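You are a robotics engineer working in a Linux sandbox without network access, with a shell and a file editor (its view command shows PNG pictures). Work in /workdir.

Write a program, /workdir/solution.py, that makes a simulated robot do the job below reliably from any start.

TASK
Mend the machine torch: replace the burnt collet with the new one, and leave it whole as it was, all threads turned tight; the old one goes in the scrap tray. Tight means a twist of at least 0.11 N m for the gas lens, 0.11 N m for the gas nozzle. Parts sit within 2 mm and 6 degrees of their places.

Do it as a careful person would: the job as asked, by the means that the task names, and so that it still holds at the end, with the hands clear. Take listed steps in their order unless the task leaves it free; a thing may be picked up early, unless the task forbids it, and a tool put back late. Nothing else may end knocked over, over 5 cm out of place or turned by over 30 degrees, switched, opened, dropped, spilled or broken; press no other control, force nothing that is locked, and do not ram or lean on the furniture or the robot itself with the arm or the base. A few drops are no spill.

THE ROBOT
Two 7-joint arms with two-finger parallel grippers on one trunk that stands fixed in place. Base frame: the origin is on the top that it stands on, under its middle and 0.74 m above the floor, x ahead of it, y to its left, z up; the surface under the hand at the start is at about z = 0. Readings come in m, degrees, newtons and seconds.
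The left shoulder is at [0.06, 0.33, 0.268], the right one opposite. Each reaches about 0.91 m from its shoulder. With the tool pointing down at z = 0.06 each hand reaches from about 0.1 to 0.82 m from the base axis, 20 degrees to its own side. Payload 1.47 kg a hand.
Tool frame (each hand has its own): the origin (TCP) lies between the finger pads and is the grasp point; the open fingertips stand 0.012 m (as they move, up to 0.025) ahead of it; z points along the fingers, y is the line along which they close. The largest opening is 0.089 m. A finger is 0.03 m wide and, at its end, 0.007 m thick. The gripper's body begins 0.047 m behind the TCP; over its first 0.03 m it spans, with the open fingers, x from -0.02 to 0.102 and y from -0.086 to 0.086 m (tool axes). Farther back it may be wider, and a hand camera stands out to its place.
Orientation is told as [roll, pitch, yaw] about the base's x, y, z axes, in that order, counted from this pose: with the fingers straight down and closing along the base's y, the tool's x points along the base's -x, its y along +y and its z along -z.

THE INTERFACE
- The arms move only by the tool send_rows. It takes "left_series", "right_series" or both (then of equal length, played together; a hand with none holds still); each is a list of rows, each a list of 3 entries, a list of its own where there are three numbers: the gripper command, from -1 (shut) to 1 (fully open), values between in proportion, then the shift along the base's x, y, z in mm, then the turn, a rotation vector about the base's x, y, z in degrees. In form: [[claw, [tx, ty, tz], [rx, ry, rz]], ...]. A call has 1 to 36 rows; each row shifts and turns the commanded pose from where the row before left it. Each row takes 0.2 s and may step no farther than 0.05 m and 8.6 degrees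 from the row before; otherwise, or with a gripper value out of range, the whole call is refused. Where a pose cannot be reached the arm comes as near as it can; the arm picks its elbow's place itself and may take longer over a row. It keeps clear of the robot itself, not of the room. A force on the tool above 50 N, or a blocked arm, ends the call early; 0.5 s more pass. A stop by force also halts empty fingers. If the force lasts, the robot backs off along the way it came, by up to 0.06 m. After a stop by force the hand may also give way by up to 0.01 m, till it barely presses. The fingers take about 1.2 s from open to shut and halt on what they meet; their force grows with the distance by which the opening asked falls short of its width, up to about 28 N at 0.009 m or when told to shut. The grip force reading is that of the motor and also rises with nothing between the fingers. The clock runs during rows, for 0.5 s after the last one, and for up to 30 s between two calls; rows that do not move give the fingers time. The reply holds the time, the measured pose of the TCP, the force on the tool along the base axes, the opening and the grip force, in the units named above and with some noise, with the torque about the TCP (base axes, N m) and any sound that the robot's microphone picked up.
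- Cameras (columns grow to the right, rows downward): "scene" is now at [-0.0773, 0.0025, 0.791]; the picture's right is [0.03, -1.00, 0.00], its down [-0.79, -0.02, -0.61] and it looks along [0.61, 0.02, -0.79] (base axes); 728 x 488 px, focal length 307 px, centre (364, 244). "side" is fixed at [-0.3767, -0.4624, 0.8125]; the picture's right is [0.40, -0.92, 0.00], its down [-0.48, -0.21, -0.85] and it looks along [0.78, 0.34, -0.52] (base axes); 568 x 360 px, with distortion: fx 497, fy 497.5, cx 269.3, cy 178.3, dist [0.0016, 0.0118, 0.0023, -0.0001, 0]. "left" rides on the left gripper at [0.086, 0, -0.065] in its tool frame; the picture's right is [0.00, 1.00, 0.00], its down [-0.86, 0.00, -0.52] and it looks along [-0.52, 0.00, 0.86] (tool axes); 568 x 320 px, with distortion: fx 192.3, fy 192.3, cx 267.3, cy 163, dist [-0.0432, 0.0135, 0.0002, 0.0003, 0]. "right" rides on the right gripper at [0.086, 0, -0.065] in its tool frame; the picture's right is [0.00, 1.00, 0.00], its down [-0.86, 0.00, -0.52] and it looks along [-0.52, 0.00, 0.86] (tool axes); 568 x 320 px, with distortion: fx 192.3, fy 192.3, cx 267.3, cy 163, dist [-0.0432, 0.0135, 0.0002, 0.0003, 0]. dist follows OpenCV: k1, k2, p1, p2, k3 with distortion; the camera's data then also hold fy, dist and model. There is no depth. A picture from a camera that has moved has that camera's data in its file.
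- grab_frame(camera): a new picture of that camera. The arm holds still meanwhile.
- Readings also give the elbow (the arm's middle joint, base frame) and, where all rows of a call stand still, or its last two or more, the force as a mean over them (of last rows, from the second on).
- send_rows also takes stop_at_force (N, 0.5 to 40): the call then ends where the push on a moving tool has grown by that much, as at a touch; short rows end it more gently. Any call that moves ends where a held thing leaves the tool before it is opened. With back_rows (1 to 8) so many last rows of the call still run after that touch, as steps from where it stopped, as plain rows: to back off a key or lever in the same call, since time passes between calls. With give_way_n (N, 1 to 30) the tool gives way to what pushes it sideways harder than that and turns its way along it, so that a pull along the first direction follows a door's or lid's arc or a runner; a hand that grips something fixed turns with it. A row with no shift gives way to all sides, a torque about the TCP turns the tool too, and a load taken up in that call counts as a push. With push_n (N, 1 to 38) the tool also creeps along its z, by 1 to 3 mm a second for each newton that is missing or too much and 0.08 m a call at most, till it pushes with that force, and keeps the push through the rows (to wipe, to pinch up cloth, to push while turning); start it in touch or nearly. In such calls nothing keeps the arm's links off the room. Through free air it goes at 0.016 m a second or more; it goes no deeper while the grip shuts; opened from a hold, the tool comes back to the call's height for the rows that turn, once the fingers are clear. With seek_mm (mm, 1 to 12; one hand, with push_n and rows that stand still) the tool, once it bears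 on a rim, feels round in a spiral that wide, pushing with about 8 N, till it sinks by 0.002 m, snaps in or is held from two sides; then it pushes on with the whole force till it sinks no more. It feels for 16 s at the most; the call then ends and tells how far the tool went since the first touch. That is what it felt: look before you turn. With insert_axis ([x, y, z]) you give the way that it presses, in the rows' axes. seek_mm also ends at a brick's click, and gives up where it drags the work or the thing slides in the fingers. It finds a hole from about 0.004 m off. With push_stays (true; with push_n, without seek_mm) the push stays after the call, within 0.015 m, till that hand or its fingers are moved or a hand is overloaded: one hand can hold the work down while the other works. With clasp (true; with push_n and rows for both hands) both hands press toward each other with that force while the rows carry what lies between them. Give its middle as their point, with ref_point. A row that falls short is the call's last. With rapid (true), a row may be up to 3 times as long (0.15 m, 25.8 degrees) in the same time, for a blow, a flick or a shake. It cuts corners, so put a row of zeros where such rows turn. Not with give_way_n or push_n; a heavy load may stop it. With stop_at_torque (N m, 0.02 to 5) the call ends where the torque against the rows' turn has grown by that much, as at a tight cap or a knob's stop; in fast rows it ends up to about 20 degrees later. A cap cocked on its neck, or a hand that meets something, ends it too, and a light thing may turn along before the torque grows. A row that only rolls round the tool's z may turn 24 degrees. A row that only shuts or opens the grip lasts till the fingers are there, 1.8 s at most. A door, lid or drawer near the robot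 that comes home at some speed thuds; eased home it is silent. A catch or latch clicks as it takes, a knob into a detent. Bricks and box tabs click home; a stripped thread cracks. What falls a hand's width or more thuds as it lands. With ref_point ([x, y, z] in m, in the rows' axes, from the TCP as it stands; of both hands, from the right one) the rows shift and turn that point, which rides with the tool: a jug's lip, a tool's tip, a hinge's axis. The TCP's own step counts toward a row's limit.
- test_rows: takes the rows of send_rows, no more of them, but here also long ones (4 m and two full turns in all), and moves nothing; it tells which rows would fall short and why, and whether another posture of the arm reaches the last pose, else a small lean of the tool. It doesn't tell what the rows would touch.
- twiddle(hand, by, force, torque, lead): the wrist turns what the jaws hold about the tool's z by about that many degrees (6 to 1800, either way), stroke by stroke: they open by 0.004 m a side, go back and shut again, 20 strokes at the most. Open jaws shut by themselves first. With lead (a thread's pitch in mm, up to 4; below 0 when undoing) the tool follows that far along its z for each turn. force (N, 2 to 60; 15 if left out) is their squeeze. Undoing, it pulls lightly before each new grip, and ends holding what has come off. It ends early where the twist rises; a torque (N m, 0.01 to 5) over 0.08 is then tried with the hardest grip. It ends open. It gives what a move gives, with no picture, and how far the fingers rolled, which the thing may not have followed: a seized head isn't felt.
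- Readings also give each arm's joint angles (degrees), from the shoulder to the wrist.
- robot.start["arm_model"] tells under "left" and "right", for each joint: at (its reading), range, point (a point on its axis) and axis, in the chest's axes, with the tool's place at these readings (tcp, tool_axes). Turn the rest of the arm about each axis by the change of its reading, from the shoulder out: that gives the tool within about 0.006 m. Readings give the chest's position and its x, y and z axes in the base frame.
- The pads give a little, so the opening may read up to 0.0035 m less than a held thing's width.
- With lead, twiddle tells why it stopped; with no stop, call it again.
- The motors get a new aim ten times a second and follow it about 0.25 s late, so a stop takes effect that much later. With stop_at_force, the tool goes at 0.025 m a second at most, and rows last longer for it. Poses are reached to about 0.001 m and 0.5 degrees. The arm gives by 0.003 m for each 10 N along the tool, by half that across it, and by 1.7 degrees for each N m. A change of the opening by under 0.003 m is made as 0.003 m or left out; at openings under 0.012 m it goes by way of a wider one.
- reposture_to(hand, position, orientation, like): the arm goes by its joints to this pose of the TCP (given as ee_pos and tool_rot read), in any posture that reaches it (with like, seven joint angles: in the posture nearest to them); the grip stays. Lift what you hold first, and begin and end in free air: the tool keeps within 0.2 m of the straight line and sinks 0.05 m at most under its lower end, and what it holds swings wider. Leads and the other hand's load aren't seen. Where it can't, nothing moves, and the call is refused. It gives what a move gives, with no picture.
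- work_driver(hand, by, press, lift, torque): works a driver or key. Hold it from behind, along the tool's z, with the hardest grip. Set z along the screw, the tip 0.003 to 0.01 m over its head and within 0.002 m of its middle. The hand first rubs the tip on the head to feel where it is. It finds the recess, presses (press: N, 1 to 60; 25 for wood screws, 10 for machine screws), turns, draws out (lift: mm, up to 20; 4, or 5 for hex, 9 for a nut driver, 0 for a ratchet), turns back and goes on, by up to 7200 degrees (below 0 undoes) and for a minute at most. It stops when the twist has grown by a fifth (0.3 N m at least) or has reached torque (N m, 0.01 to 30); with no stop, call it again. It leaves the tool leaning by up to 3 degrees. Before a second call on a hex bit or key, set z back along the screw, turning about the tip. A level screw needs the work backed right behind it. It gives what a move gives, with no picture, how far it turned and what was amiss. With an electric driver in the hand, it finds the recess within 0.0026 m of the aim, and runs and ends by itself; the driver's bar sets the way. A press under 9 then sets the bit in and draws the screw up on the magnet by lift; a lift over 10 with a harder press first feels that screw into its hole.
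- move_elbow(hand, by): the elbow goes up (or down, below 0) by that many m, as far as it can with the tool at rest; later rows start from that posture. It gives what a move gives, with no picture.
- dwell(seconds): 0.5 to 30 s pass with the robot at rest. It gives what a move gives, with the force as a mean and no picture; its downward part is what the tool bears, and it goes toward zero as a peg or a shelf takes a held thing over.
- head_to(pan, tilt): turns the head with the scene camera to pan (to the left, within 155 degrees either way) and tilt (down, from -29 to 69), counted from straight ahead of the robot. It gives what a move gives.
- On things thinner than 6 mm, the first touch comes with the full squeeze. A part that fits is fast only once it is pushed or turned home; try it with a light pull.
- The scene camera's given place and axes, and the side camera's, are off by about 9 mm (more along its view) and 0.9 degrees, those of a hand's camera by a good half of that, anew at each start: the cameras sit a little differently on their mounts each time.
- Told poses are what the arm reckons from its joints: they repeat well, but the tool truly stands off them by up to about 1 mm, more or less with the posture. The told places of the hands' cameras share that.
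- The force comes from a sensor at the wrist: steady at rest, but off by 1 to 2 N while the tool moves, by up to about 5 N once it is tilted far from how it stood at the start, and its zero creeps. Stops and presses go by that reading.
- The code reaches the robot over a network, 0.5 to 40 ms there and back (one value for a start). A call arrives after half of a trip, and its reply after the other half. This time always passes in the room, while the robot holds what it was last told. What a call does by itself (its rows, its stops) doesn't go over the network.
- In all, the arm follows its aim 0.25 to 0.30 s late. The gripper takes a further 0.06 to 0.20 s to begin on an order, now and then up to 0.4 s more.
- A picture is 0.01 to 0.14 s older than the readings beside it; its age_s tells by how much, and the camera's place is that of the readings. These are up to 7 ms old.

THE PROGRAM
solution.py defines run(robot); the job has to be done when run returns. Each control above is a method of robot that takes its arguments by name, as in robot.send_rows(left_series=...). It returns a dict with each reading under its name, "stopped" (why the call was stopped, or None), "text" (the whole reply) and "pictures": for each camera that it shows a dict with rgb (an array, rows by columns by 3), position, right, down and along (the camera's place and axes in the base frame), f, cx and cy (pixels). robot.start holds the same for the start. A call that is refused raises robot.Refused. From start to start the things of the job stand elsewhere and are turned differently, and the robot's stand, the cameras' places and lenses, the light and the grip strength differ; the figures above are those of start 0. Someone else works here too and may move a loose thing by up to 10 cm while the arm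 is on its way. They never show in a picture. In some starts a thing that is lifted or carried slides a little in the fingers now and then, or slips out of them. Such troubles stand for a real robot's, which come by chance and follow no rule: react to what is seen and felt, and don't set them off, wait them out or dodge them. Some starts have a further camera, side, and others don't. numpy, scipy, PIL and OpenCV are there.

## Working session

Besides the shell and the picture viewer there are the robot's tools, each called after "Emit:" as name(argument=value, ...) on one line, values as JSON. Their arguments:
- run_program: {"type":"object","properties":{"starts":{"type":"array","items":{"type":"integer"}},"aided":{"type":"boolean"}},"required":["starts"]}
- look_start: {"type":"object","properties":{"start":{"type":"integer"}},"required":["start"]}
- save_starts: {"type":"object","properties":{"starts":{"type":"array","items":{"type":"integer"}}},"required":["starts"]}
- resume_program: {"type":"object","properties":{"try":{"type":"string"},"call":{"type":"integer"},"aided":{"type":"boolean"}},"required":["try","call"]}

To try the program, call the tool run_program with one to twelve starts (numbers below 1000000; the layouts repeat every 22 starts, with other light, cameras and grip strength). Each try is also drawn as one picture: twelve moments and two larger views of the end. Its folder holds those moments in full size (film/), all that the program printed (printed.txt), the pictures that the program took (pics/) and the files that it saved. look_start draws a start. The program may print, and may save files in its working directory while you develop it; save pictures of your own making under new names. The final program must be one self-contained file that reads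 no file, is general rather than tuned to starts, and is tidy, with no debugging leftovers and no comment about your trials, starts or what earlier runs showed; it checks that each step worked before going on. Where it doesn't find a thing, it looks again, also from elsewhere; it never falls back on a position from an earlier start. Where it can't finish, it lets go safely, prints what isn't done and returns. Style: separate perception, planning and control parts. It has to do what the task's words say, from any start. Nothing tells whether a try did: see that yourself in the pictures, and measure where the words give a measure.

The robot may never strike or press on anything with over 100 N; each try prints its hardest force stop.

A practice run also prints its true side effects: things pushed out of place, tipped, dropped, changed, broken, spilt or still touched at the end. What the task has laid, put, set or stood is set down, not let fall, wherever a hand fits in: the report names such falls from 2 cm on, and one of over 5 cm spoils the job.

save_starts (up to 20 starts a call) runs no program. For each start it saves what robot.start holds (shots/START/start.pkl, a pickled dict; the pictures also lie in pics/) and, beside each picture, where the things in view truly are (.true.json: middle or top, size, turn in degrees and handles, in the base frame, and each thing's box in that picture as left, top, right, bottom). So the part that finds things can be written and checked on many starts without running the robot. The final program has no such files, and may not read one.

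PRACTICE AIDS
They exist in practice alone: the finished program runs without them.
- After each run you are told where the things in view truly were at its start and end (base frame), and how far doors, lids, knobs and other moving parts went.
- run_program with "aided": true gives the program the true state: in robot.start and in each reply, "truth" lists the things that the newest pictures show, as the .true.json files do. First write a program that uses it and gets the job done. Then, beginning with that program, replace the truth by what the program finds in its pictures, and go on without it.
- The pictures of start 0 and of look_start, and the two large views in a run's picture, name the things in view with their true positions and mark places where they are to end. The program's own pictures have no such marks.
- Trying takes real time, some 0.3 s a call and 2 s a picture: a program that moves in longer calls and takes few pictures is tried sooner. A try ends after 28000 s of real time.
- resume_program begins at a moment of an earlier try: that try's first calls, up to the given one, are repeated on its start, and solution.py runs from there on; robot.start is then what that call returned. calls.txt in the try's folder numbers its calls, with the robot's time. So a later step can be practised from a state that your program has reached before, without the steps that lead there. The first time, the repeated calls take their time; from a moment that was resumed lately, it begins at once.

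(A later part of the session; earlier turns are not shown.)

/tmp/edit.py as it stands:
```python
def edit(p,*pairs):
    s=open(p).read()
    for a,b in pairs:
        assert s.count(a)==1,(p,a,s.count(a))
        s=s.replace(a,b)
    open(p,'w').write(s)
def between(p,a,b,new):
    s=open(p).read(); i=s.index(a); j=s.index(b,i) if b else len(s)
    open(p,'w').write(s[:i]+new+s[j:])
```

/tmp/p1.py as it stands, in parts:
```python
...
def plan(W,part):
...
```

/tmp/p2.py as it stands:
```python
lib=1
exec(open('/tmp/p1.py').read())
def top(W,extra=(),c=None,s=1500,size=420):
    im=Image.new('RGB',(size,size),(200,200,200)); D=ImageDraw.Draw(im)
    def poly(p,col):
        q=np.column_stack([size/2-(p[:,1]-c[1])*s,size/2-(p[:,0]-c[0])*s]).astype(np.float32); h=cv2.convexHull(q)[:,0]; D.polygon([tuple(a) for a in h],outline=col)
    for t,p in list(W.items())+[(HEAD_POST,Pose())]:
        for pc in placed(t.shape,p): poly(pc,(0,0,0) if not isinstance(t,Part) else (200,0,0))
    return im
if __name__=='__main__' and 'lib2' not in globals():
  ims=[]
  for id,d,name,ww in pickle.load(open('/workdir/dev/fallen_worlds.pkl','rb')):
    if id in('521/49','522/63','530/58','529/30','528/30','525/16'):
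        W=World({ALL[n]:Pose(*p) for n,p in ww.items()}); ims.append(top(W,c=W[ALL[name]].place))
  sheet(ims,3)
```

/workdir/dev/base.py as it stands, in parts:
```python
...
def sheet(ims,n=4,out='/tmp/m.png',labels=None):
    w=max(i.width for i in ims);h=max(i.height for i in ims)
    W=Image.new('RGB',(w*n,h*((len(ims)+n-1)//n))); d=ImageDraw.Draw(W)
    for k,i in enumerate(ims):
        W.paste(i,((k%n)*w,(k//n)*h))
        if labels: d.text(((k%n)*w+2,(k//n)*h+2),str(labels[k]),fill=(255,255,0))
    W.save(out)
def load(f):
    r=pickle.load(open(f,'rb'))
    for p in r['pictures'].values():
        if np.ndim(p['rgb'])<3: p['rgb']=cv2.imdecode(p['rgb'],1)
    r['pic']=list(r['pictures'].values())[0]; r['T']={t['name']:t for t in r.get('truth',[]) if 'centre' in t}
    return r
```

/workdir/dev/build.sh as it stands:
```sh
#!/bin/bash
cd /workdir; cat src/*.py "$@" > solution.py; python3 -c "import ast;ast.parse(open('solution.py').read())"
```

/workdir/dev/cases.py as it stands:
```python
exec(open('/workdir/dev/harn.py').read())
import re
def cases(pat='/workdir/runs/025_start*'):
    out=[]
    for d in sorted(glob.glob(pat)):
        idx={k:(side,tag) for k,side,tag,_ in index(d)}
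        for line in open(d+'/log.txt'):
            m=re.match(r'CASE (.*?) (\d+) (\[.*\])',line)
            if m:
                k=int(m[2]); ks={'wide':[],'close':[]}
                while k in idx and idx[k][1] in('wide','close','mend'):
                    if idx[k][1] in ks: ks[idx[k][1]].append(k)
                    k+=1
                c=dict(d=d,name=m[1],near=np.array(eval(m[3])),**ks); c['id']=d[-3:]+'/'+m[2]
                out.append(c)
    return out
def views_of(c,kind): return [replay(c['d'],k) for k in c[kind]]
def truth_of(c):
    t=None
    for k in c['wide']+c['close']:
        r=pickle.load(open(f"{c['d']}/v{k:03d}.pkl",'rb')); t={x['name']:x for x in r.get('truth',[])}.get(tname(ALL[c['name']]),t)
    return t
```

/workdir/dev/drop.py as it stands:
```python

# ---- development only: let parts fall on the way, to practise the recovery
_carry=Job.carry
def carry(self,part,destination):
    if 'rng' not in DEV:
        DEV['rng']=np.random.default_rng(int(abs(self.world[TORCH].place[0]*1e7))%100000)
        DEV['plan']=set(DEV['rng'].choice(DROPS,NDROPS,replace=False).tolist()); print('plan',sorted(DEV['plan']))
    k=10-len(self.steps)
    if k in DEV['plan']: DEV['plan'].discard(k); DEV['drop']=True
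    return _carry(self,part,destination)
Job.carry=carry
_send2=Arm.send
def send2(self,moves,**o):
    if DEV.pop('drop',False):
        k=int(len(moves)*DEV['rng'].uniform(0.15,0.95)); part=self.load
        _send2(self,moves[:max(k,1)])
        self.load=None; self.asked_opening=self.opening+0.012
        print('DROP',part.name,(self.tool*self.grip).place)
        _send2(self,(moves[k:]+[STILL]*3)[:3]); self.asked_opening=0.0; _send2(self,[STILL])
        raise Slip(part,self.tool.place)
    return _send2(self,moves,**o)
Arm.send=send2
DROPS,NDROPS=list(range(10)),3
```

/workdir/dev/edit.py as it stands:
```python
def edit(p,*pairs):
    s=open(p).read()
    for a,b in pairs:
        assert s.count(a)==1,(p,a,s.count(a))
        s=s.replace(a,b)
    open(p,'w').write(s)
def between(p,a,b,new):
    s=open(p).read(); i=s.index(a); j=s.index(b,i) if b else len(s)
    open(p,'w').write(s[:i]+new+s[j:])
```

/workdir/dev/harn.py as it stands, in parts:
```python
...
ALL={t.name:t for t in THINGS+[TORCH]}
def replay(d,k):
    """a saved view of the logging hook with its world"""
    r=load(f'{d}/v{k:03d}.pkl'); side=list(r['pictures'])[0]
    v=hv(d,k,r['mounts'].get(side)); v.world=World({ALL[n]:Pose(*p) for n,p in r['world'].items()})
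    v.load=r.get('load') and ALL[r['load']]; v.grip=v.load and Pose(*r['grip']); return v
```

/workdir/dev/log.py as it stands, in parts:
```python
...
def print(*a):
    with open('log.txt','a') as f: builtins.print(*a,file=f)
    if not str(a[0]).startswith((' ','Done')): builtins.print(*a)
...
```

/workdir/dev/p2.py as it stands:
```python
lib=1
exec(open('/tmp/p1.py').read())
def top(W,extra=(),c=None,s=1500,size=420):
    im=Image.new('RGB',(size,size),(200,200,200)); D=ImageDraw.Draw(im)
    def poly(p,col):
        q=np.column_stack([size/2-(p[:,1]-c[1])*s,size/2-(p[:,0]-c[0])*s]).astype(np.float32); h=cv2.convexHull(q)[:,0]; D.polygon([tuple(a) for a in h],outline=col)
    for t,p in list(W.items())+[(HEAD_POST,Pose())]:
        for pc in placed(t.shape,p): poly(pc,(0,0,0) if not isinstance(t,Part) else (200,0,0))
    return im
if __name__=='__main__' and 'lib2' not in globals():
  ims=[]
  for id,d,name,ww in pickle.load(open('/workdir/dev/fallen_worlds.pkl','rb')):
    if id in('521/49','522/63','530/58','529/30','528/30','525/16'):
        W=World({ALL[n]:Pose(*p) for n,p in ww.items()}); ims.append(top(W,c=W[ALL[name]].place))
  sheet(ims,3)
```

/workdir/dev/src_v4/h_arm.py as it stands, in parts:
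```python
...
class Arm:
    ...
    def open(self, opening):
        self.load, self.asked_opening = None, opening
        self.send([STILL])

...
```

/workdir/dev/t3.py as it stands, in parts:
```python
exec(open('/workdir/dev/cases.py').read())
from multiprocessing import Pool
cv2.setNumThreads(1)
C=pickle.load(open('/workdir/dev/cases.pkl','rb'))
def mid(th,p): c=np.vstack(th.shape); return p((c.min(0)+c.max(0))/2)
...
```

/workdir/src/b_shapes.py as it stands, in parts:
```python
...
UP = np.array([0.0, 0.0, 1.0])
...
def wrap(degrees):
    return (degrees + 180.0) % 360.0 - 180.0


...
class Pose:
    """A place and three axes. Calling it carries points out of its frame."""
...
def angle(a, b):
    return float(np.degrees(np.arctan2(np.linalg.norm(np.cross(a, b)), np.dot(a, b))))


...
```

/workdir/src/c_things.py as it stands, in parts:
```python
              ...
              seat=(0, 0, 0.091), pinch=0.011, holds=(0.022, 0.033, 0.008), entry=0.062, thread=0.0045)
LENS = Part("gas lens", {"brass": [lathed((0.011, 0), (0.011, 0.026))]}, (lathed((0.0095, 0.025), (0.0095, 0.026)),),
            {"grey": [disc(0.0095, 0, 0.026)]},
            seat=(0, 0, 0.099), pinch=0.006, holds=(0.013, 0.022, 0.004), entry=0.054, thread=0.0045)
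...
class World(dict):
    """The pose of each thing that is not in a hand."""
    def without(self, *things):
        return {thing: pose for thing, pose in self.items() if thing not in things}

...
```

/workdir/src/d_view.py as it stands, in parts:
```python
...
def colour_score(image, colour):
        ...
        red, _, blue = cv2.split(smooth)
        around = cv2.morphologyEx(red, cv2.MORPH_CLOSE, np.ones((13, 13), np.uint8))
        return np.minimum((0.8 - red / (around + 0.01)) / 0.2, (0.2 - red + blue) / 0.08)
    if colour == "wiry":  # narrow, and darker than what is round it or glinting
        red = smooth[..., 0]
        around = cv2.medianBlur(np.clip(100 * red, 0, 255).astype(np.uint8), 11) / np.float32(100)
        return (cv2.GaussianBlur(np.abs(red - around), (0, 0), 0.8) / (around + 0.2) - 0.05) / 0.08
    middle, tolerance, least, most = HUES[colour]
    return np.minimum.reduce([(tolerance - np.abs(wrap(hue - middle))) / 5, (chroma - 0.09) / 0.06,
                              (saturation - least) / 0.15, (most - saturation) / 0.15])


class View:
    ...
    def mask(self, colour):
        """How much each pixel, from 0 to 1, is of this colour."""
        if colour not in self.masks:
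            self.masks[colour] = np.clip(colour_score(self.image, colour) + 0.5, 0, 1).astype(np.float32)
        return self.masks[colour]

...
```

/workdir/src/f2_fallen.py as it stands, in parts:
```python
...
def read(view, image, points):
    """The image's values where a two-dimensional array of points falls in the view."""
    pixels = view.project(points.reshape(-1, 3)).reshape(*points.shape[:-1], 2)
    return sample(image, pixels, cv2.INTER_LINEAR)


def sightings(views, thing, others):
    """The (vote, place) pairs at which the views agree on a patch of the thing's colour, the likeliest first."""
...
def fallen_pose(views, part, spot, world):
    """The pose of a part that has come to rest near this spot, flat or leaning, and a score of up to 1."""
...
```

View /tmp/m.png

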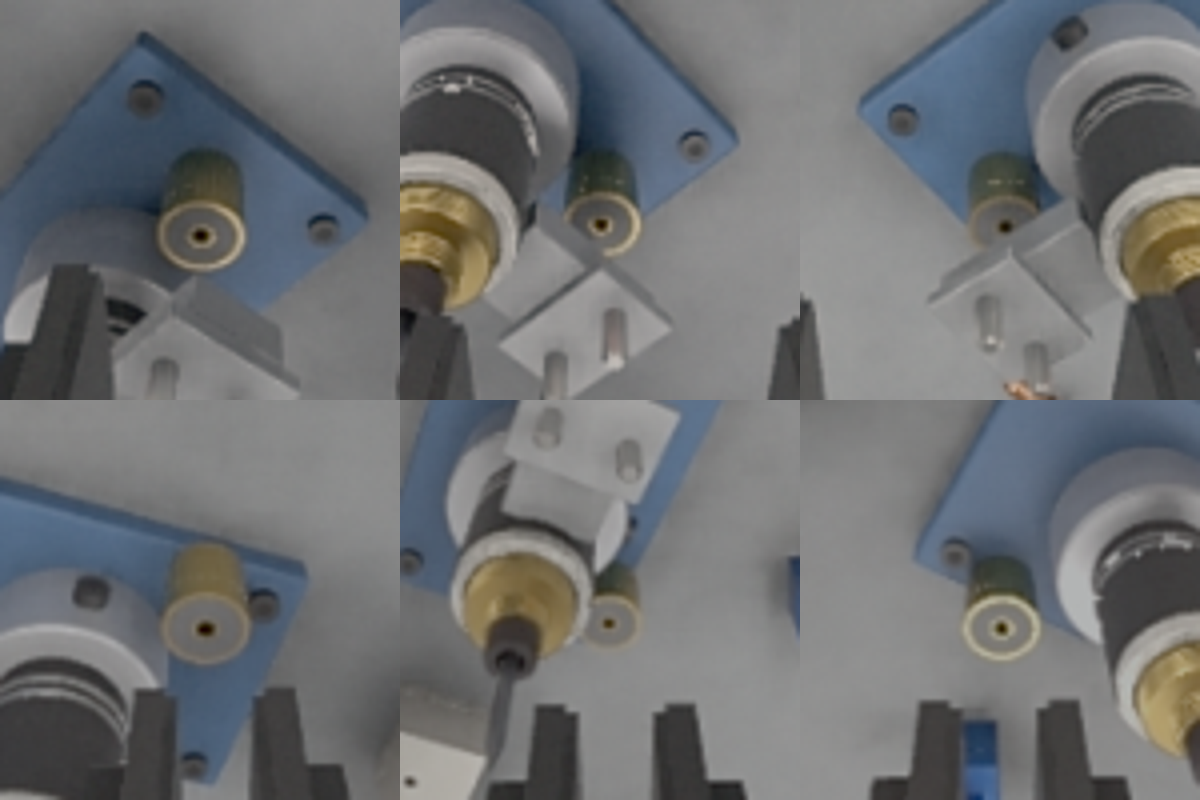

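```bash
cd /workdir && cat > /tmp/ed4.py <<'E'
exec(open('/workdir/dev/edit.py').read())
edit('src/d_view.py',('''    return np.minimum.reduce([(tolerance - np.abs(wrap(hue - middle))) / 5, (chroma - 0.09) / 0.06,
                              (saturation - least) / 0.15, (most - saturation) / 0.15])
''','''    score = np.minimum.reduce([(tolerance - np.abs(wrap(hue - middle))) / 5, (chroma - 0.09) / 0.06,
                               (saturation - least) / 0.15, (most - saturation) / 0.15])
    if colour == "brass":   # it is dark green where it mirrors the blue plate
        green = np.minimum.reduce([(55 - np.abs(hue - 100)) / 10, (chroma - 0.035) / 0.02,
                                   (saturation - 0.14) / 0.06, (0.7 - value) / 0.2])
        return np.maximum(score, green)
    return score
'''))
E
python3 /tmp/ed4.py; cat > /tmp/f5.py <<'E'
exec(open('/workdir/dev/cases.py').read())
C=pickle.load(open('/workdir/dev/cases.pkl','rb'))
C.append(dict(d='/workdir/runs/026_start506',name='gas lens',id='506/21',wide=[18,19,20],close=[21,22,23],t=dict(centre=[0.57,-0.113,0.025])))
ims=[]
for c in C:
    if c['id'] not in('520/30','506/21'): continue
    t=c['t']; part=ALL[c['name']]
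    for kind in ('wide','close'):
        vs=views_of(c,kind); W=World(vs[0].world.without(part))
        s=sightings(vs,part,dict(W)); print([(round(float(v),2),p) for v,p in s[:3]])
    pose,score=fallen_pose(vs,part,s[0][1],W); print(pose.place,angle(pose.axes[:,2],UP),score,t['centre'])
    for v in vs: ims.append(Image.fromarray((v.mask('brass')*255).astype('uint8')).convert('RGB'))
for d,k in (('022_start398',12),('024_start502',5),('022_start415',5),('022_start402',5),('022_start411',5),('024_start500',5)):
    ims.append(Image.fromarray((replay('/workdir/runs/'+d,k).mask('brass')*255).astype('uint8')).convert('RGB'))
sheet(ims,3)
E
python3 /tmp/f5.py
```

```text
[(0.46, array([ 0.2297, -0.1465,  0.016 ])), (0.05, array([0.5634, 0.3769, 0.0161])), (0.04, array([0.9603, 0.0563, 0.0135]))]
[(0.81, array([ 0.2286, -0.1491,  0.013 ]))]
[ 0.2285 -0.1482  0.012 ] 2.7441781756507597e-16 0.31568139565447423 [0.229, -0.149, 0.025]
[(0.34, array([ 0.569 , -0.1169,  0.0036])), (0.25, array([0.2795, 0.3299, 0.0093])), (0.09, array([0.7174, 0.1512, 0.0474]))]
[(0.7, array([ 0.5699, -0.1146,  0.0105])), (0.11, array([0.7439, 0.2365, 0.0099]))]
[ 0.57   -0.1137  0.012 ] 1.7709676776761135e-16 0.36821327245877034 [0.57, -0.113, 0.025]
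```

View /tmp/m.png

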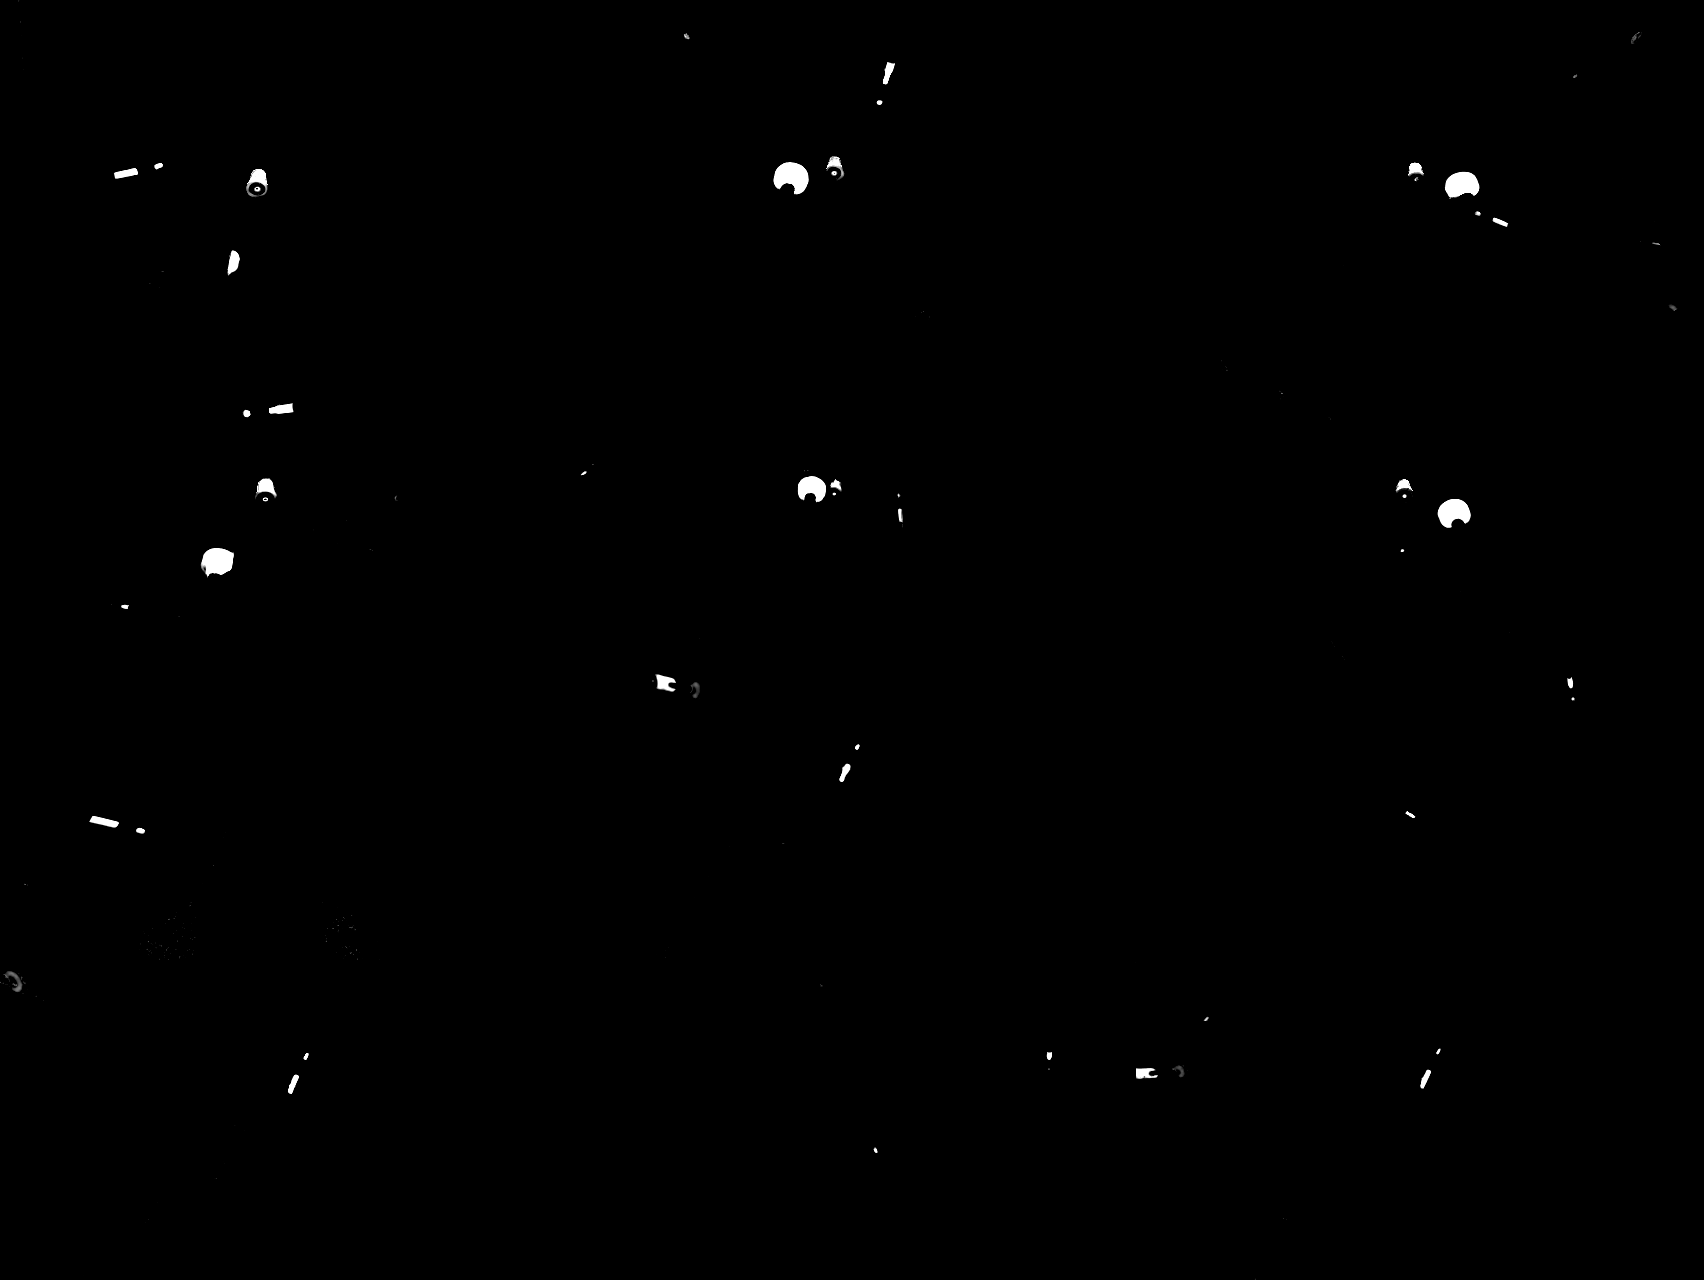

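```bash
cd /workdir && cat > /tmp/p6.py <<'E'
lib2=1
exec(open('/tmp/p2.py').read())
W=replay('/workdir/runs/026_start506',21).world; W[LENS]=Pose((0.57,-0.1137,0.012)); print(plan(W,LENS))
W=replay('/workdir/runs/025_start520',33).world; W[LENS]=Pose((0.2285,-0.1482,0.012)); print(plan(W,LENS))
E
python3 /tmp/p6.py; dev/build.sh dev/log.py dev/drop.py
```

```text
(True, ' | r dest cost 35 tilt 30>30 open 42 tips 9.9 0.6s')
(False, ' NONE 2.1s')
```

Emit:
run_program(starts=[500,501,502,504,505,506,507,508,509,510], aided=true)

```text
start 500: the program ran to its end; ended at 515 s after 221 calls; force stops 0; side effects: none; picture: runs/027_start500/film.png
truly, at the start (base frame, m): insulator ring middle [0.65, -0.025, 0.088], turned 0.0 degrees; new collet middle [0.78, 0.123, 0.016], turned 26.0 degrees; wire guide middle [0.684, -0.025, 0.12], turned 0.0 degrees; gas nozzle middle [0.65, -0.025, 0.118], turned 0.0 degrees; scrap top [0.459, 0.073, 0.004], turned 171.0 degrees; slotted block middle [0.45, -0.175, 0.014], turned 9.0 degrees; scrap tray middle [0.459, 0.073, 0.013], turned 171.0 degrees; spares holder middle [0.46, -0.02, 0.015], turned 0.0 degrees
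truly, at the end (base frame, m): new collet middle [0.78, 0.123, 0.016], turned 26.0 degrees; wire guide middle [0.638, -0.152, 0.035], turned 30.0 degrees; gas lens middle [0.247, 0.179, 0.011], turned -22.0 degrees; gas nozzle middle [0.55, -0.144, 0.027], turned 7.0 degrees; scrap top [0.459, 0.073, 0.004], turned 171.0 degrees
plan [2, 4, 6]
DROP gas lens [ 0.6356 -0.006   0.1768]
Trying again, since the gas lens has left the fingers.
Trying again, since the arm has fallen short.
Trying again, since the arm has fallen short.
Trying again, since the arm has fallen short.
Trying again, since the arm has fallen short.
Trying again, since the arm has fallen short.
Trying again, since the arm has fallen short.
Trying again, since the arm has fallen short.
Trying again, since the arm has fallen short.
Trying again, since the arm has fallen short.
Trying again, since the arm has fallen short.
Stopped, since the gas lens could not be moved.
Not done: unscrew the gas lens.
Not done: pull the electrode out.
Not done: put the burnt collet in the scrap tray.
Not done: fit the new collet.
Not done: fit the electrode.
Not done: screw the gas lens on.
Not done: screw the gas nozzle on.
Not done: fit the wire guide.

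start 501: the program ran to its end; ended at 1595 s after 687 calls; force stops 0; side effects: none; picture: runs/027_start501/film.png
truly, at the start (base frame, m): insulator ring middle [0.513, 0.265, 0.088], turned 45.0 degrees; new collet middle [0.441, 0.057, 0.016], turned 124.0 degrees; wire guide middle [0.537, 0.289, 0.12], turned 45.0 degrees; gas nozzle middle [0.513, 0.265, 0.118], turned 45.0 degrees; scrap top [0.298, 0.193, 0.004], turned 33.0 degrees; leaflet middle [0.463, 0.548, 0.133], turned 35.0 degrees; spares holder middle [0.375, 0.134, 0.015], turned 45.0 degrees; slotted block middle [0.477, 0.017, 0.014], turned 54.0 degrees; scrap tray middle [0.298, 0.193, 0.013], turned 33.0 degrees
truly, at the end (base frame, m): insulator ring middle [0.513, 0.265, 0.088], turned 45.0 degrees; new collet middle [0.441, 0.057, 0.016], turned 124.0 degrees; pointed tungsten electrode middle [0.315, 0.184, 0.006], turned 141.0 degrees; wire guide middle [0.4, 0.167, 0.056], turned -45.0 degrees; gas lens middle [0.526, 0.108, 0.013], turned -8.0 degrees; gas nozzle middle [0.668, 0.25, 0.027], turned 96.0 degrees; scrap top [0.298, 0.193, 0.004], turned 33.0 degrees; leaflet middle [0.463, 0.548, 0.133], turned 35.0 degrees
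plan [3, 7, 8]
DROP electrode [0.4284 0.1874 0.1418]
Trying again, since the electrode has left the fingers.
Trying again, since the electrode has left the fingers.
Trying again, since the arm has fallen short.
Trying again, since the arm has fallen short.
Trying again, since the arm has fallen short.
Trying again, since the arm has fallen short.
Trying again, since the arm has fallen short.
Trying again, since the arm has fallen short.
Trying again, since the arm has fallen short.
Trying again, since the arm has fallen short.
Trying again, since the arm has fallen short.
Trying again, since the arm has fallen short.
Stopped, since the electrode could not be moved.
While withdrawing: the arm has fallen short.
Not done: pull the electrode out.
Not done: put the burnt collet in the scrap tray.
Not done: fit the new collet.
Not done: fit the electrode.
Not done: screw the gas lens on.
Not done: screw the gas nozzle on.
Not done: fit the wire guide.

start 502: the program ran to its end; ended at 1352 s after 616 calls; force stops 0; side effects: none; picture: runs/027_start502/film.png
truly, at the start (base frame, m): insulator ring middle [0.6, -0.025, 0.088], turned 0.0 degrees; new collet middle [0.542, -0.162, 0.016], turned 90.0 degrees; wire guide middle [0.634, -0.025, 0.12], turned 0.0 degrees; gas nozzle middle [0.6, -0.025, 0.118], turned 0.0 degrees; scrap top [0.39, 0.1, 0.004], turned 0.0 degrees; slotted block middle [0.4, -0.175, 0.014], turned 9.0 degrees; spares holder middle [0.41, -0.02, 0.015], turned 0.0 degrees; scrap tray middle [0.39, 0.1, 0.013], turned 0.0 degrees
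truly, at the end (base frame, m): new collet middle [0.6, -0.025, 0.102], turned 98.0 degrees; pointed tungsten electrode middle [0.601, -0.025, 0.118], turned 119.0 degrees; wire guide middle [0.634, -0.025, 0.12], turned 0.0 degrees; gas nozzle middle [0.6, -0.025, 0.118], turned 8.0 degrees; burnt collet middle [0.39, 0.099, 0.02], turned 63.0 degrees; scrap top [0.39, 0.1, 0.004], turned 0.0 degrees
plan [0, 6, 9]
DROP wire guide [ 0.6433 -0.0728  0.1719]
Trying again, since the wire guide has left the fingers.
DROP electrode [ 0.5444 -0.0229  0.1463]
Trying again, since the electrode has left the fingers.
Trying again, since the electrode is not where it was.
Trying again, since the fingers have missed the electrode.
Trying again, since the electrode has left the fingers.
DROP wire guide [ 0.645  -0.0933  0.1533]
Trying again, since the wire guide has left the fingers.

start 504: the program ran to its end; ended at 1200 s after 541 calls; force stops 0; side effects: none; picture: runs/027_start504/film.png
truly, at the start (base frame, m): insulator ring middle [0.65, -0.025, 0.088], turned 0.0 degrees; new collet middle [0.564, 0.025, 0.016], turned -105.0 degrees; wire guide middle [0.684, -0.025, 0.12], turned 0.0 degrees; gas nozzle middle [0.65, -0.025, 0.118], turned 0.0 degrees; scrap top [0.44, 0.1, 0.004], turned 0.0 degrees; slotted block middle [0.45, -0.175, 0.014], turned 9.0 degrees; spares holder middle [0.46, -0.02, 0.015], turned 0.0 degrees; scrap tray middle [0.44, 0.1, 0.013], turned 0.0 degrees
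truly, at the end (base frame, m): pointed tungsten electrode middle [0.65, -0.026, 0.118], turned -50.0 degrees; wire guide middle [0.684, -0.025, 0.12], turned -1.0 degrees; gas nozzle middle [0.65, -0.025, 0.118], turned 6.0 degrees; burnt collet middle [0.44, 0.1, 0.02], turned 106.0 degrees; scrap top [0.44, 0.1, 0.004], turned 0.0 degrees
plan [0, 4, 6]
DROP wire guide [ 0.6853 -0.0462  0.1717]
Trying again, since the wire guide has left the fingers.
DROP burnt collet [0.4871 0.0743 0.1161]
Trying again, since the burnt collet has left the fingers.
DROP electrode [ 0.5369 -0.0216  0.1456]
Trying again, since the electrode has left the fingers.
Trying again, since the fingers have missed the electrode.
Trying again, since the fingers have missed the electrode.
Trying again, since the fingers have missed the electrode.
Trying again, since the electrode has left the fingers.

start 505: the program ran to its end; ended at 1582 s after 757 calls; force stops 0; side effects: none; picture: runs/027_start505/film.png
truly, at the start (base frame, m): insulator ring middle [0.6, -0.025, 0.088], turned 0.0 degrees; new collet middle [0.472, -0.122, 0.016], turned -47.0 degrees; wire guide middle [0.634, -0.025, 0.12], turned 0.0 degrees; gas nozzle middle [0.6, -0.025, 0.118], turned 0.0 degrees; scrap top [0.39, 0.1, 0.004], turned 0.0 degrees; slotted block middle [0.4, -0.175, 0.014], turned 9.0 degrees; spares holder middle [0.41, -0.02, 0.015], turned 0.0 degrees; scrap tray middle [0.39, 0.1, 0.013], turned 0.0 degrees; leaflet middle [0.625, 0.282, 0.133], turned -7.0 degrees
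truly, at the end (base frame, m): insulator ring middle [0.6, -0.025, 0.088], turned 0.0 degrees; new collet middle [0.6, -0.025, 0.102], turned -32.0 degrees; pointed tungsten electrode middle [0.6, -0.025, 0.118], turned 107.0 degrees; wire guide middle [0.634, -0.025, 0.12], turned 0.0 degrees; gas lens middle [0.6, -0.025, 0.112], turned 1.0 degrees; gas nozzle middle [0.6, -0.025, 0.118], turned -97.0 degrees; burnt collet middle [0.389, 0.098, 0.009], turned 164.0 degrees; scrap top [0.39, 0.1, 0.004], turned 0.0 degrees
plan [4, 6, 8]
DROP burnt collet [0.412  0.085  0.1147]
Trying again, since the burnt collet has left the fingers.
Trying again, since the burnt collet can't be put down from this grasp.
DROP electrode [ 0.488  -0.0211  0.1468]
Trying again, since the electrode has left the fingers.
Trying again, since the electrode has not gone home.
Trying again, since the electrode has not gone home.
Trying again, since the electrode has not gone home.
DROP gas nozzle [ 0.5881 -0.001   0.1831]
Trying again, since the gas nozzle has left the fingers.

start 506: the program ran to its end; ended at 597 s after 278 calls; force stops 0; side effects: none; picture: runs/027_start506/film.png
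truly, at the start (base frame, m): insulator ring middle [0.6, -0.075, 0.088], turned 0.0 degrees; new collet middle [0.429, -0.155, 0.016], turned -41.0 degrees; wire guide middle [0.634, -0.075, 0.12], turned 0.0 degrees; gas nozzle middle [0.6, -0.075, 0.118], turned 0.0 degrees; scrap top [0.39, 0.05, 0.004], turned 0.0 degrees; slotted block middle [0.4, -0.225, 0.014], turned 9.0 degrees; scrap tray middle [0.39, 0.05, 0.013], turned 0.0 degrees; leaflet middle [0.598, 0.224, 0.133], turned 1.0 degrees; spares holder middle [0.41, -0.07, 0.015], turned 0.0 degrees
truly, at the end (base frame, m): insulator ring middle [0.6, -0.075, 0.088], turned 0.0 degrees; new collet middle [0.6, -0.075, 0.102], turned 38.0 degrees; wire guide middle [0.602, -0.209, 0.035], turned 90.0 degrees; gas lens middle [0.502, -0.196, 0.013], turned -84.0 degrees; gas nozzle middle [0.578, 0.045, 0.027], turned 21.0 degrees; burnt collet middle [0.388, 0.05, 0.02], turned -28.0 degrees; scrap top [0.39, 0.05, 0.004], turned 0.0 degrees
plan [0, 5, 6]
DROP wire guide [ 0.6473 -0.0765  0.1718]
Trying again, since the wire guide has left the fingers.
DROP new collet [ 0.5999 -0.0759  0.1306]
Trying again, since the new collet has left the fingers.
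DROP electrode [ 0.4623 -0.0756  0.1465]
Trying again, since the electrode has left the fingers.
Stopped, since no hand can take the electrode where it has to go.
Not done: fit the electrode.
Not done: screw the gas lens on.
Not done: screw the gas nozzle on.
Not done: fit the wire guide.

start 507: the program ran to its end; ended at 717 s after 319 calls; force stops 0; side effects: none; picture: runs/027_start507/film.png
truly, at the start (base frame, m): insulator ring middle [0.65, -0.075, 0.088], turned 0.0 degrees; new collet middle [0.554, 0.008, 0.016], turned -46.0 degrees; wire guide middle [0.684, -0.075, 0.12], turned 0.0 degrees; gas nozzle middle [0.65, -0.075, 0.118], turned 0.0 degrees; scrap top [0.44, 0.05, 0.004], turned 0.0 degrees; scrap tray middle [0.44, 0.05, 0.013], turned 0.0 degrees; slotted block middle [0.45, -0.225, 0.014], turned 9.0 degrees; spares holder middle [0.46, -0.07, 0.015], turned 0.0 degrees
truly, at the end (base frame, m): insulator ring middle [0.65, -0.075, 0.088], turned 0.0 degrees; new collet middle [0.554, 0.008, 0.016], turned -46.0 degrees; wire guide middle [0.636, -0.202, 0.035], turned 30.0 degrees; gas lens middle [0.612, 0.026, 0.013], turned 39.0 degrees; gas nozzle middle [0.549, -0.192, 0.027], turned 6.0 degrees; scrap top [0.44, 0.05, 0.004], turned 0.0 degrees
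plan [0, 3, 8]
DROP wire guide [ 0.6479 -0.1936  0.1124]
Trying again, since the wire guide has left the fingers.
DROP electrode [ 0.6501 -0.0743  0.1419]
Trying again, since the electrode has left the fingers.
Trying again, since the arm has fallen short.
Trying again, since the arm has fallen short.
Trying again, since the hand has met something.
Trying again, since the arm has fallen short.
Trying again, since the arm has fallen short.
Trying again, since the arm has fallen short.
Trying again, since the hand has met something.
Trying again, since the arm has fallen short.
Trying again, since the arm has fallen short.
Trying again, since the arm has fallen short.
Trying again, since the arm has fallen short.
Stopped, since the electrode could not be moved.
While withdrawing: the hand has met something.
Not done: pull the electrode out.
Not done: put the burnt collet in the scrap tray.
Not done: fit the new collet.
Not done: fit the electrode.
Not done: screw the gas lens on.
Not done: screw the gas nozzle on.
Not done: fit the wire guide.

start 508: the program ran to its end; ended at 807 s after 384 calls; force stops 0; side effects: none; picture: runs/027_start508/film.png
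truly, at the start (base frame, m): insulator ring middle [0.225, -0.1, 0.088], turned -90.0 degrees; new collet middle [0.165, 0.004, 0.016], turned -131.0 degrees; wire guide middle [0.225, -0.134, 0.12], turned -90.0 degrees; gas lens middle [0.225, -0.1, 0.112], turned -90.0 degrees; gas nozzle middle [0.225, -0.1, 0.118], turned -90.0 degrees; scrap top [0.35, 0.11, 0.004], turned -90.0 degrees; scrap tray middle [0.35, 0.11, 0.013], turned -90.0 degrees; leaflet middle [0.542, -0.099, 0.133], turned -84.0 degrees; spares holder middle [0.23, 0.09, 0.015], turned -90.0 degrees
truly, at the end (base frame, m): insulator ring middle [0.225, -0.1, 0.088], turned -90.0 degrees; new collet middle [0.225, -0.1, 0.102], turned -71.0 degrees; wire guide middle [0.225, -0.134, 0.12], turned -89.0 degrees; gas nozzle middle [0.225, -0.1, 0.118], turned -70.0 degrees; burnt collet middle [0.351, 0.11, 0.02], turned -35.0 degrees; scrap top [0.35, 0.11, 0.004], turned -90.0 degrees
plan [1, 4, 7]
DROP gas nozzle [ 0.3113 -0.1852  0.1735]
Trying again, since the gas nozzle has left the fingers.
DROP burnt collet [0.3487 0.1118 0.1118]
Trying again, since the burnt collet has left the fingers.
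DROP gas lens [ 0.3245 -0.019   0.0829]
Trying again, since the gas lens has left the fingers.

start 509: the program ran to its end; ended at 1054 s after 478 calls; force stops 0; side effects: wj lens was dropped, not set down; wj nozzle was dropped, not set down; picture: runs/027_start509/film.png
truly, at the start (base frame, m): insulator ring middle [0.65, -0.025, 0.088], turned 0.0 degrees; new collet middle [0.608, 0.09, 0.016], turned -17.0 degrees; wire guide middle [0.684, -0.025, 0.12], turned 0.0 degrees; gas nozzle middle [0.65, -0.025, 0.118], turned 0.0 degrees; scrap top [0.44, 0.1, 0.004], turned 0.0 degrees; slotted block middle [0.45, -0.175, 0.014], turned 9.0 degrees; spares holder middle [0.46, -0.02, 0.015], turned 0.0 degrees; scrap tray middle [0.44, 0.1, 0.013], turned 0.0 degrees
truly, at the end (base frame, m): insulator ring middle [0.65, -0.025, 0.088], turned 0.0 degrees; new collet middle [0.65, -0.025, 0.102], turned -94.0 degrees; pointed tungsten electrode middle [0.65, -0.025, 0.118], turned -14.0 degrees; wire guide middle [0.684, -0.025, 0.12], turned 0.0 degrees; gas nozzle middle [0.65, -0.025, 0.118], turned 1.0 degrees; scrap top [0.44, 0.1, 0.004], turned 0.0 degrees
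plan [1, 2, 7]
DROP gas nozzle [ 0.5291 -0.1052  0.1716]
Trying again, since the gas nozzle has left the fingers.
DROP gas lens [0.5486 0.075  0.1723]
Trying again, since the gas lens has left the fingers.
DROP gas lens [0.5826 0.0425 0.1829]
Trying again, since the gas lens has left the fingers.

start 510: the program ran to its end; ended at 832 s after 378 calls; force stops 0; side effects: none; picture: runs/027_start510/film.png
truly, at the start (base frame, m): insulator ring middle [0.65, -0.075, 0.088], turned 0.0 degrees; new collet middle [0.614, 0.036, 0.016], turned -58.0 degrees; wire guide middle [0.684, -0.075, 0.12], turned 0.0 degrees; gas nozzle middle [0.65, -0.075, 0.118], turned 0.0 degrees; scrap top [0.44, 0.05, 0.004], turned 0.0 degrees; scrap tray middle [0.44, 0.05, 0.013], turned 0.0 degrees; slotted block middle [0.45, -0.225, 0.014], turned 9.0 degrees; spares holder middle [0.46, -0.07, 0.015], turned 0.0 degrees
truly, at the end (base frame, m): insulator ring middle [0.65, -0.075, 0.088], turned 0.0 degrees; new collet middle [0.337, -0.101, 0.005], turned -164.0 degrees; wire guide middle [0.637, -0.202, 0.035], turned 30.0 degrees; gas lens middle [0.554, 0.027, 0.013], turned -149.0 degrees; gas nozzle middle [0.549, -0.193, 0.027], turned 9.0 degrees; scrap top [0.44, 0.05, 0.004], turned 0.0 degrees
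plan [2, 3, 5]
DROP gas lens [ 0.5889 -0.0122  0.1744]
Trying again, since the gas lens has left the fingers.
DROP electrode [ 0.5088 -0.0678  0.1418]
Trying again, since the electrode has left the fingers.
Trying again, since the electrode has left the fingers.
Trying again, since the burnt collet has left the fingers.
DROP new collet [0.6129 0.0355 0.0926]
Trying again, since the new collet has left the fingers.
Trying again, since the new collet can't be put down from this grasp.
Trying again, since the new collet can't be put down from this grasp.
Trying again, since the new collet can't be put down from this grasp.
Trying again, since the new collet can't be put down from this grasp.
Trying again, since the new collet can't be put down from this grasp.
Trying again, since the new collet can't be put down from this grasp.
Trying again, since the new collet can't be put down from this grasp.
Trying again, since the new collet can't be put down from this grasp.
Trying again, since the new collet can't be put down from this grasp.
Trying again, since the new collet can't be put down from this grasp.
Stopped, since the new collet could not be moved.
While withdrawing: the new collet can't be put down from this grasp.
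While withdrawing: the new collet has left the fingers.
Not done: fit the new collet.
Not done: fit the electrode.
Not done: screw the gas lens on.
Not done: screw the gas nozzle on.
Not done: fit the wire guide.
```

```bash
cd /workdir; grep -B14 -A8 -m1 "fallen short" runs/027_start500/log.txt | cut -c1-420; echo; grep -B10 -A6 -m1 "fallen short" runs/027_start501/log.txt | cut -c1-420; echo;  grep -B10 -A6 -m1 "fallen short" runs/027_start507/log.txt | cut -c1-420
```

```text
      r go/follow/send2 2 t 323.3 p [0.5747, 0.087, 0.0595] e [ 0.2  0.4 -0. ] r [0.0, -0.1, 158.3] F [0.6, -0.2, -0.1] Tz 0.01 w 0.022 j [25, 50, 20, 72, -18, 59, 70] 
      r go/follow/send2 21 t 328.1 p [0.2515, 0.1768, 0.1075] e [-0.  -0.7 -0.2] r [0.0, 0.0, -111.8] F [0.5, -0.3, 0.3] Tz 0.02 w 0.022 j [29, 29, 44, 108, -25, 52, 18] 
   v025 right carry
      r feel/follow/send2 16 t 332.0 p [0.2515, 0.1772, 0.0334] e [-0.  -0.3 -0.3] r [0.0, 0.0, -111.8] F [0.5, 0.0, -0.1] Tz 0.01 w 0.022 j [32, 37, 39, 109, -33, 45, 23] 
      r feel/follow/send2 11 t 333.7 p [0.2517, 0.1771, 0.0261] e [ 0.2 -0.4 -0. ] r [0.0, 0.0, -111.8] F [0.5, 0.4, 1.0] Tz 0.0 w 0.022 j [33, 38, 39, 109, -33, 44, 23] stopped in row 6 (right hand): the force on the tool changed by as much as was asked; the commanded pose now lies on the row's line, as far along as the tool got
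      r put/open/send2 1 t 334.9 p [0.2517, 0.1771, 0.026] e [ 0.2 -0.4 -0.1] r [0.0, 0.0, -111.8] F [0.5, 0.1, 0.9] Tz 0.0 w 0.0424 j [33, 38, 39, 109, -33, 44, 23] 
      r go/follow/send2 3 t 336.1 p [0.2514, 0.177, 0.0585] e [-0.1 -0.5 -0. ] r [0.0, 0.0, -111.8] F [0.3, 0.0, 0.6] Tz 0.01 w 0.0424 j [31, 34, 41, 109, -30, 47, 21] 
      r go/follow/send2 3 t 337.3 p [0.2519, 0.1771, 0.1086] e [ 0.4 -0.4  0.1] r [0.0, 0.0, -111.8] F [0.5, -0.1, 0.7] Tz 0.01 w 0.0424 j [29, 29, 45, 108, -25, 53, 18] 
      r go/follow/send2 17 t 341.2 p [0.3385, 0.1501, 0.2302] e [ 0.1 -0.1  0.2] r [0.1, 0.2, 154.7] F [0.5, -0.1, 0.6] Tz 0.0 w 0.0424 j [33, 18, 30, 95, -10, 68, 92] 
   v026 right look_at
      r go/follow/send2 17 t 345.3 p [0.2885, 0.2747, 0.2299] e [-0.1 -0.1 -0.1] r [-0.1, -0.3, -110.4] F [0.8, -0.3, 0.5] Tz 0.01 w 0.0424 j [45, 44, 43, 62, -28, 83, 13] 
   v027 right look_at
      r go/follow/send2 21 t 349.9 p [0.1688, 0.2141, 0.2523] e [0. 0. 0.] r [0.1, -0.1, -15.2] F [0.4, 0.0, 0.3] Tz 0.0 w 0.0424 j [25, 31, 69, 91, -30, 77, -66] right hand out of reach, approached as far as the arm can: row 20 (row 20: the arm would meet the other arm; short by 0.023 m and 0.0 degrees)
      r go/follow/send2 2 t 350.7 p [0.1687, 0.214, 0.2525] e [0. 0. 0.] r [0.2, -0.1, -15.2] F [0.4, 0.0, 0.8] Tz 0.01 w 0.0424 j [25, 31, 69, 91, -30, 77, -66] right hand out of reach, approached as far as the arm can: row 1 (row 1: the arm would meet the other arm; short by 0.022 m and 1.0 degrees)
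Trying again, since the arm has fallen short.
      r go/follow/send2 3 t 351.9 p [0.1688, 0.2141, 0.3023] e [ 0.1  0.1 -0.2] r [0.2, -0.1, -15.2] F [0.2, -0.1, 0.4] Tz 0.01 w 0.0424 j [27, 30, 69, 84, -28, 84, -67] 
      r go/follow/send2 31 t 358.7 p [0.3382, 0.1502, 0.2294] e [-0.2  0.  -0.6] r [-0.2, 0.0, 154.2] F [0.6, 0.1, 0.7] Tz 0.01 w 0.0424 j [28, 19, 36, 96, -12, 68, 93] 
   v028 right look_at
      r go/follow/send2 17 t 362.8 p [0.2887, 0.2752, 0.2301] e [0.1 0.4 0.1] r [-0.4, -0.2, -110.9] F [0.6, -0.4, 0.7] Tz 0.01 w 0.0424 j [43, 45, 45, 62, -30, 83, 14] 
   v029 right look_at
      r go/follow/send2 21 t 367.4 p [0.1687, 0.2148, 0.2522] e [0. 0. 0.] r [-0.2, 0.0, -15.9] F [0.8, 0.2, 0.6] Tz 0.0 w 0.0424 j [24, 35, 72, 90, -33, 79, -63] right hand out of reach, approached as far as the arm can: row 20 (row 20: the arm would meet the other arm; short by 0.023 m and 0.0 degrees)
      r go/follow/send2 2 t 368.2 p [0.1686, 0.2148, 0.2524] e [0. 0. 0.] r [-0.1, 0.0, -16.0] F [0.7, 0.2, 0.6] Tz 0.0 w 0.0424 j [24, 35, 72, 90, -33, 79, -63] right hand out of reach, approached as far as the arm can: row 1 (row 1: the arm would meet the other arm; short by 0.022 m and 0.0 degrees)
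Trying again, since the arm has fallen short.

   * find_loose False wire guide at [0.5951 0.1775 0.    ] yaw -30.0 lean 0.0 ERR [184.2  16.8 -21.1] tyaw -45.0 ttilt 88 cpu 0.0
      l go/follow/send2 33 t 894.3 p [0.4357, 0.4474, 0.1722] e [-0.9 -0.6  0.2] r [0.1, -0.1, 112.7] F [0.9, 0.4, 0.0] Tz 0.0 w 0.018 j [109, 16, -129, 137, 15, 54, -97] 
   v140 left look_at
      l go/follow/send2 17 t 898.3 p [0.4988, 0.5386, 0.2317] e [-0.8  0.  -0.3] r [0.1, 0.0, -152.2] F [0.9, 0.2, 0.5] Tz -0.01 w 0.018 j [93, -6, -116, 112, -6, 64, 7] 
   v141 left look_at
      l go/follow/send2 19 t 902.7 p [0.3518, 0.609, 0.2925] e [-1.4 -0.2  0.5] r [0.1, -0.1, -57.1] F [0.9, 0.2, 0.2] Tz 0.0 w 0.018 j [75, 25, -128, 120, 20, 76, 61] 
   v142 left look_at
   * find_part False electrode cpu 0.1
      l go/follow/send2 45 t 909.0 p [0.1421, 0.3626, 0.3203] e [0. 0. 0.] r [0.2, -0.2, 139.2] F [1.1, 0.6, 0.4] Tz -0.01 w 0.018 j [140, 80, -175, 148, 4, 111, -77] left hand out of reach, approached as far as the arm can: row 1 (row 1: the arm would meet the robot's body; short by 0.015 m and 8.0 degrees)
      l go/follow/send2 19 t 909.8 p [0.142, 0.3626, 0.3203] e [0. 0. 0.] r [0.2, -0.2, 139.3] F [1.0, 0.5, 0.4] Tz 0.0 w 0.018 j [140, 80, -175, 148, 4, 111, -77] left hand out of reach, approached as far as the arm can: row 1 (row 1: the arm would meet the robot's body; short by 0.015 m and 8.0 degrees)
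Trying again, since the arm has fallen short.
      l go/follow/send2 3 t 910.9 p [0.1421, 0.3624, 0.3698] e [ 0.1 -0.2 -0.5] r [0.2, -0.2, 139.3] F [1.0, 0.3, 0.2] Tz -0.01 w 0.018 j [137, 74, -175, 138, 4, 115, -80] 
      l go/follow/send2 16 t 914.7 p [0.3711, 0.0812, 0.2298] e [-0.1  0.  -0.2] r [0.1, 0.4, 59.2] F [1.1, 0.3, 0.1] Tz -0.01 w 0.018 j [143, 36, -116, 128, 34, 72, -110] 
   v143 left look_at
      l go/follow/send2 17 t 918.7 p [0.4995, 0.1204, 0.2298] e [ 0.   0.  -0.2] r [-0.2, 0.1, 154.3] F [0.4, 0.3, -0.1] Tz 0.0 w 0.018 j [100, 46, -96, 109, 46, 81, -33] 
   v144 left look_at
      l go/follow/send2 17 t 922.7 p [0.4495, 0.245, 0.2297] e [ 0.2  0.2 -0.3] r [0.0, 0.3, -110.6] F [0.9, 0.1, -0.1] Tz 0.0 w 0.018 j [99, 63, -114, 125, 54, 92, 36] 

   v028 right look_at
      r go/follow/send2 17 t 361.0 p [0.5259, -0.0583, 0.1483] e [-0.2  0.1 -0.4] r [0.0, 0.1, -149.5] F [-0.1, -0.2, 0.1] Tz 0.0 w 0.012 j [-3, 21, 37, 107, -15, 55, 10] 
   v029 right look_at
      r go/follow/send2 17 t 365.0 p [0.4987, -0.0521, 0.1488] e [0.  0.3 0.1] r [0.1, -0.2, -54.6] F [0.0, 0.1, 0.0] Tz -0.01 w 0.012 j [-17, 23, 55, 111, -23, 56, -76] 
   v030 right look_at
   * find_part False electrode cpu 0.2
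      r go/follow/send2 30 t 371.9 p [0.6278, -0.1144, 0.1553] e [ 0.  -0.2  0.1] r [0.0, -0.2, 109.6] F [-0.4, 0.2, 0.0] Tz 0.01 w 0.012 j [9, 31, 14, 87, -8, 62, 96] 
   v031 right look_at
      r go/follow/send2 17 t 375.9 p [0.6354, -0.0843, 0.1299] e [0. 0. 0.] r [0.7, -0.4, -156.3] F [-8.7, -18.4, 11.2] Tz -0.17 w 0.0144 j [1, 39, 30, 82, -21, 64, 11] 
      r go/follow/send2 2 t 377.4 p [0.6354, -0.0831, 0.1285] e [0. 0. 0.] r [0.9, -0.1, -156.7] F [-15.0, -34.3, 20.0] Tz -0.38 w 0.0163 j [1, 39, 30, 82, -21, 63, 12] 
Trying again, since the arm has fallen short.
      r go/follow/send2 3 t 379.2 p [0.6306, -0.058, 0.1705] e [0. 0. 0.] r [-0.5, 0.4, -154.8] F [0.0, 0.3, 0.1] Tz 0.0 w 0.012 j [2, 38, 33, 78, -21, 69, 11] 
      r go/follow/send2 2 t 380.1 p [0.6348, -0.0837, 0.1783] e [-0.6 -0.6 -0.2] r [0.6, -0.2, -156.8] F [-0.2, -0.1, -0.4] Tz 0.01 w 0.012 j [0, 37, 32, 78, -20, 70, 11] 
      r go/follow/send2 17 t 384.1 p [0.5996, -0.1555, 0.2304] e [-0.2 -0.7  0.4] r [-0.2, 0.1, 112.1] F [-0.2, 0.0, -0.1] Tz 0.0 w 0.012 j [2, 19, 17, 92, -6, 68, 90] 
   v032 right look_at
      r go/follow/send2 17 t 388.2 p [0.6463, -0.0293, 0.23] e [-0.2 -0.3  0. ] r [-0.2, 0.0, -152.8] F [0.1, -0.1, 0.2] Tz 0.0 w 0.012 j [10, 44, 32, 57, -22, 83, 9] 
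   v033 right look_at
```

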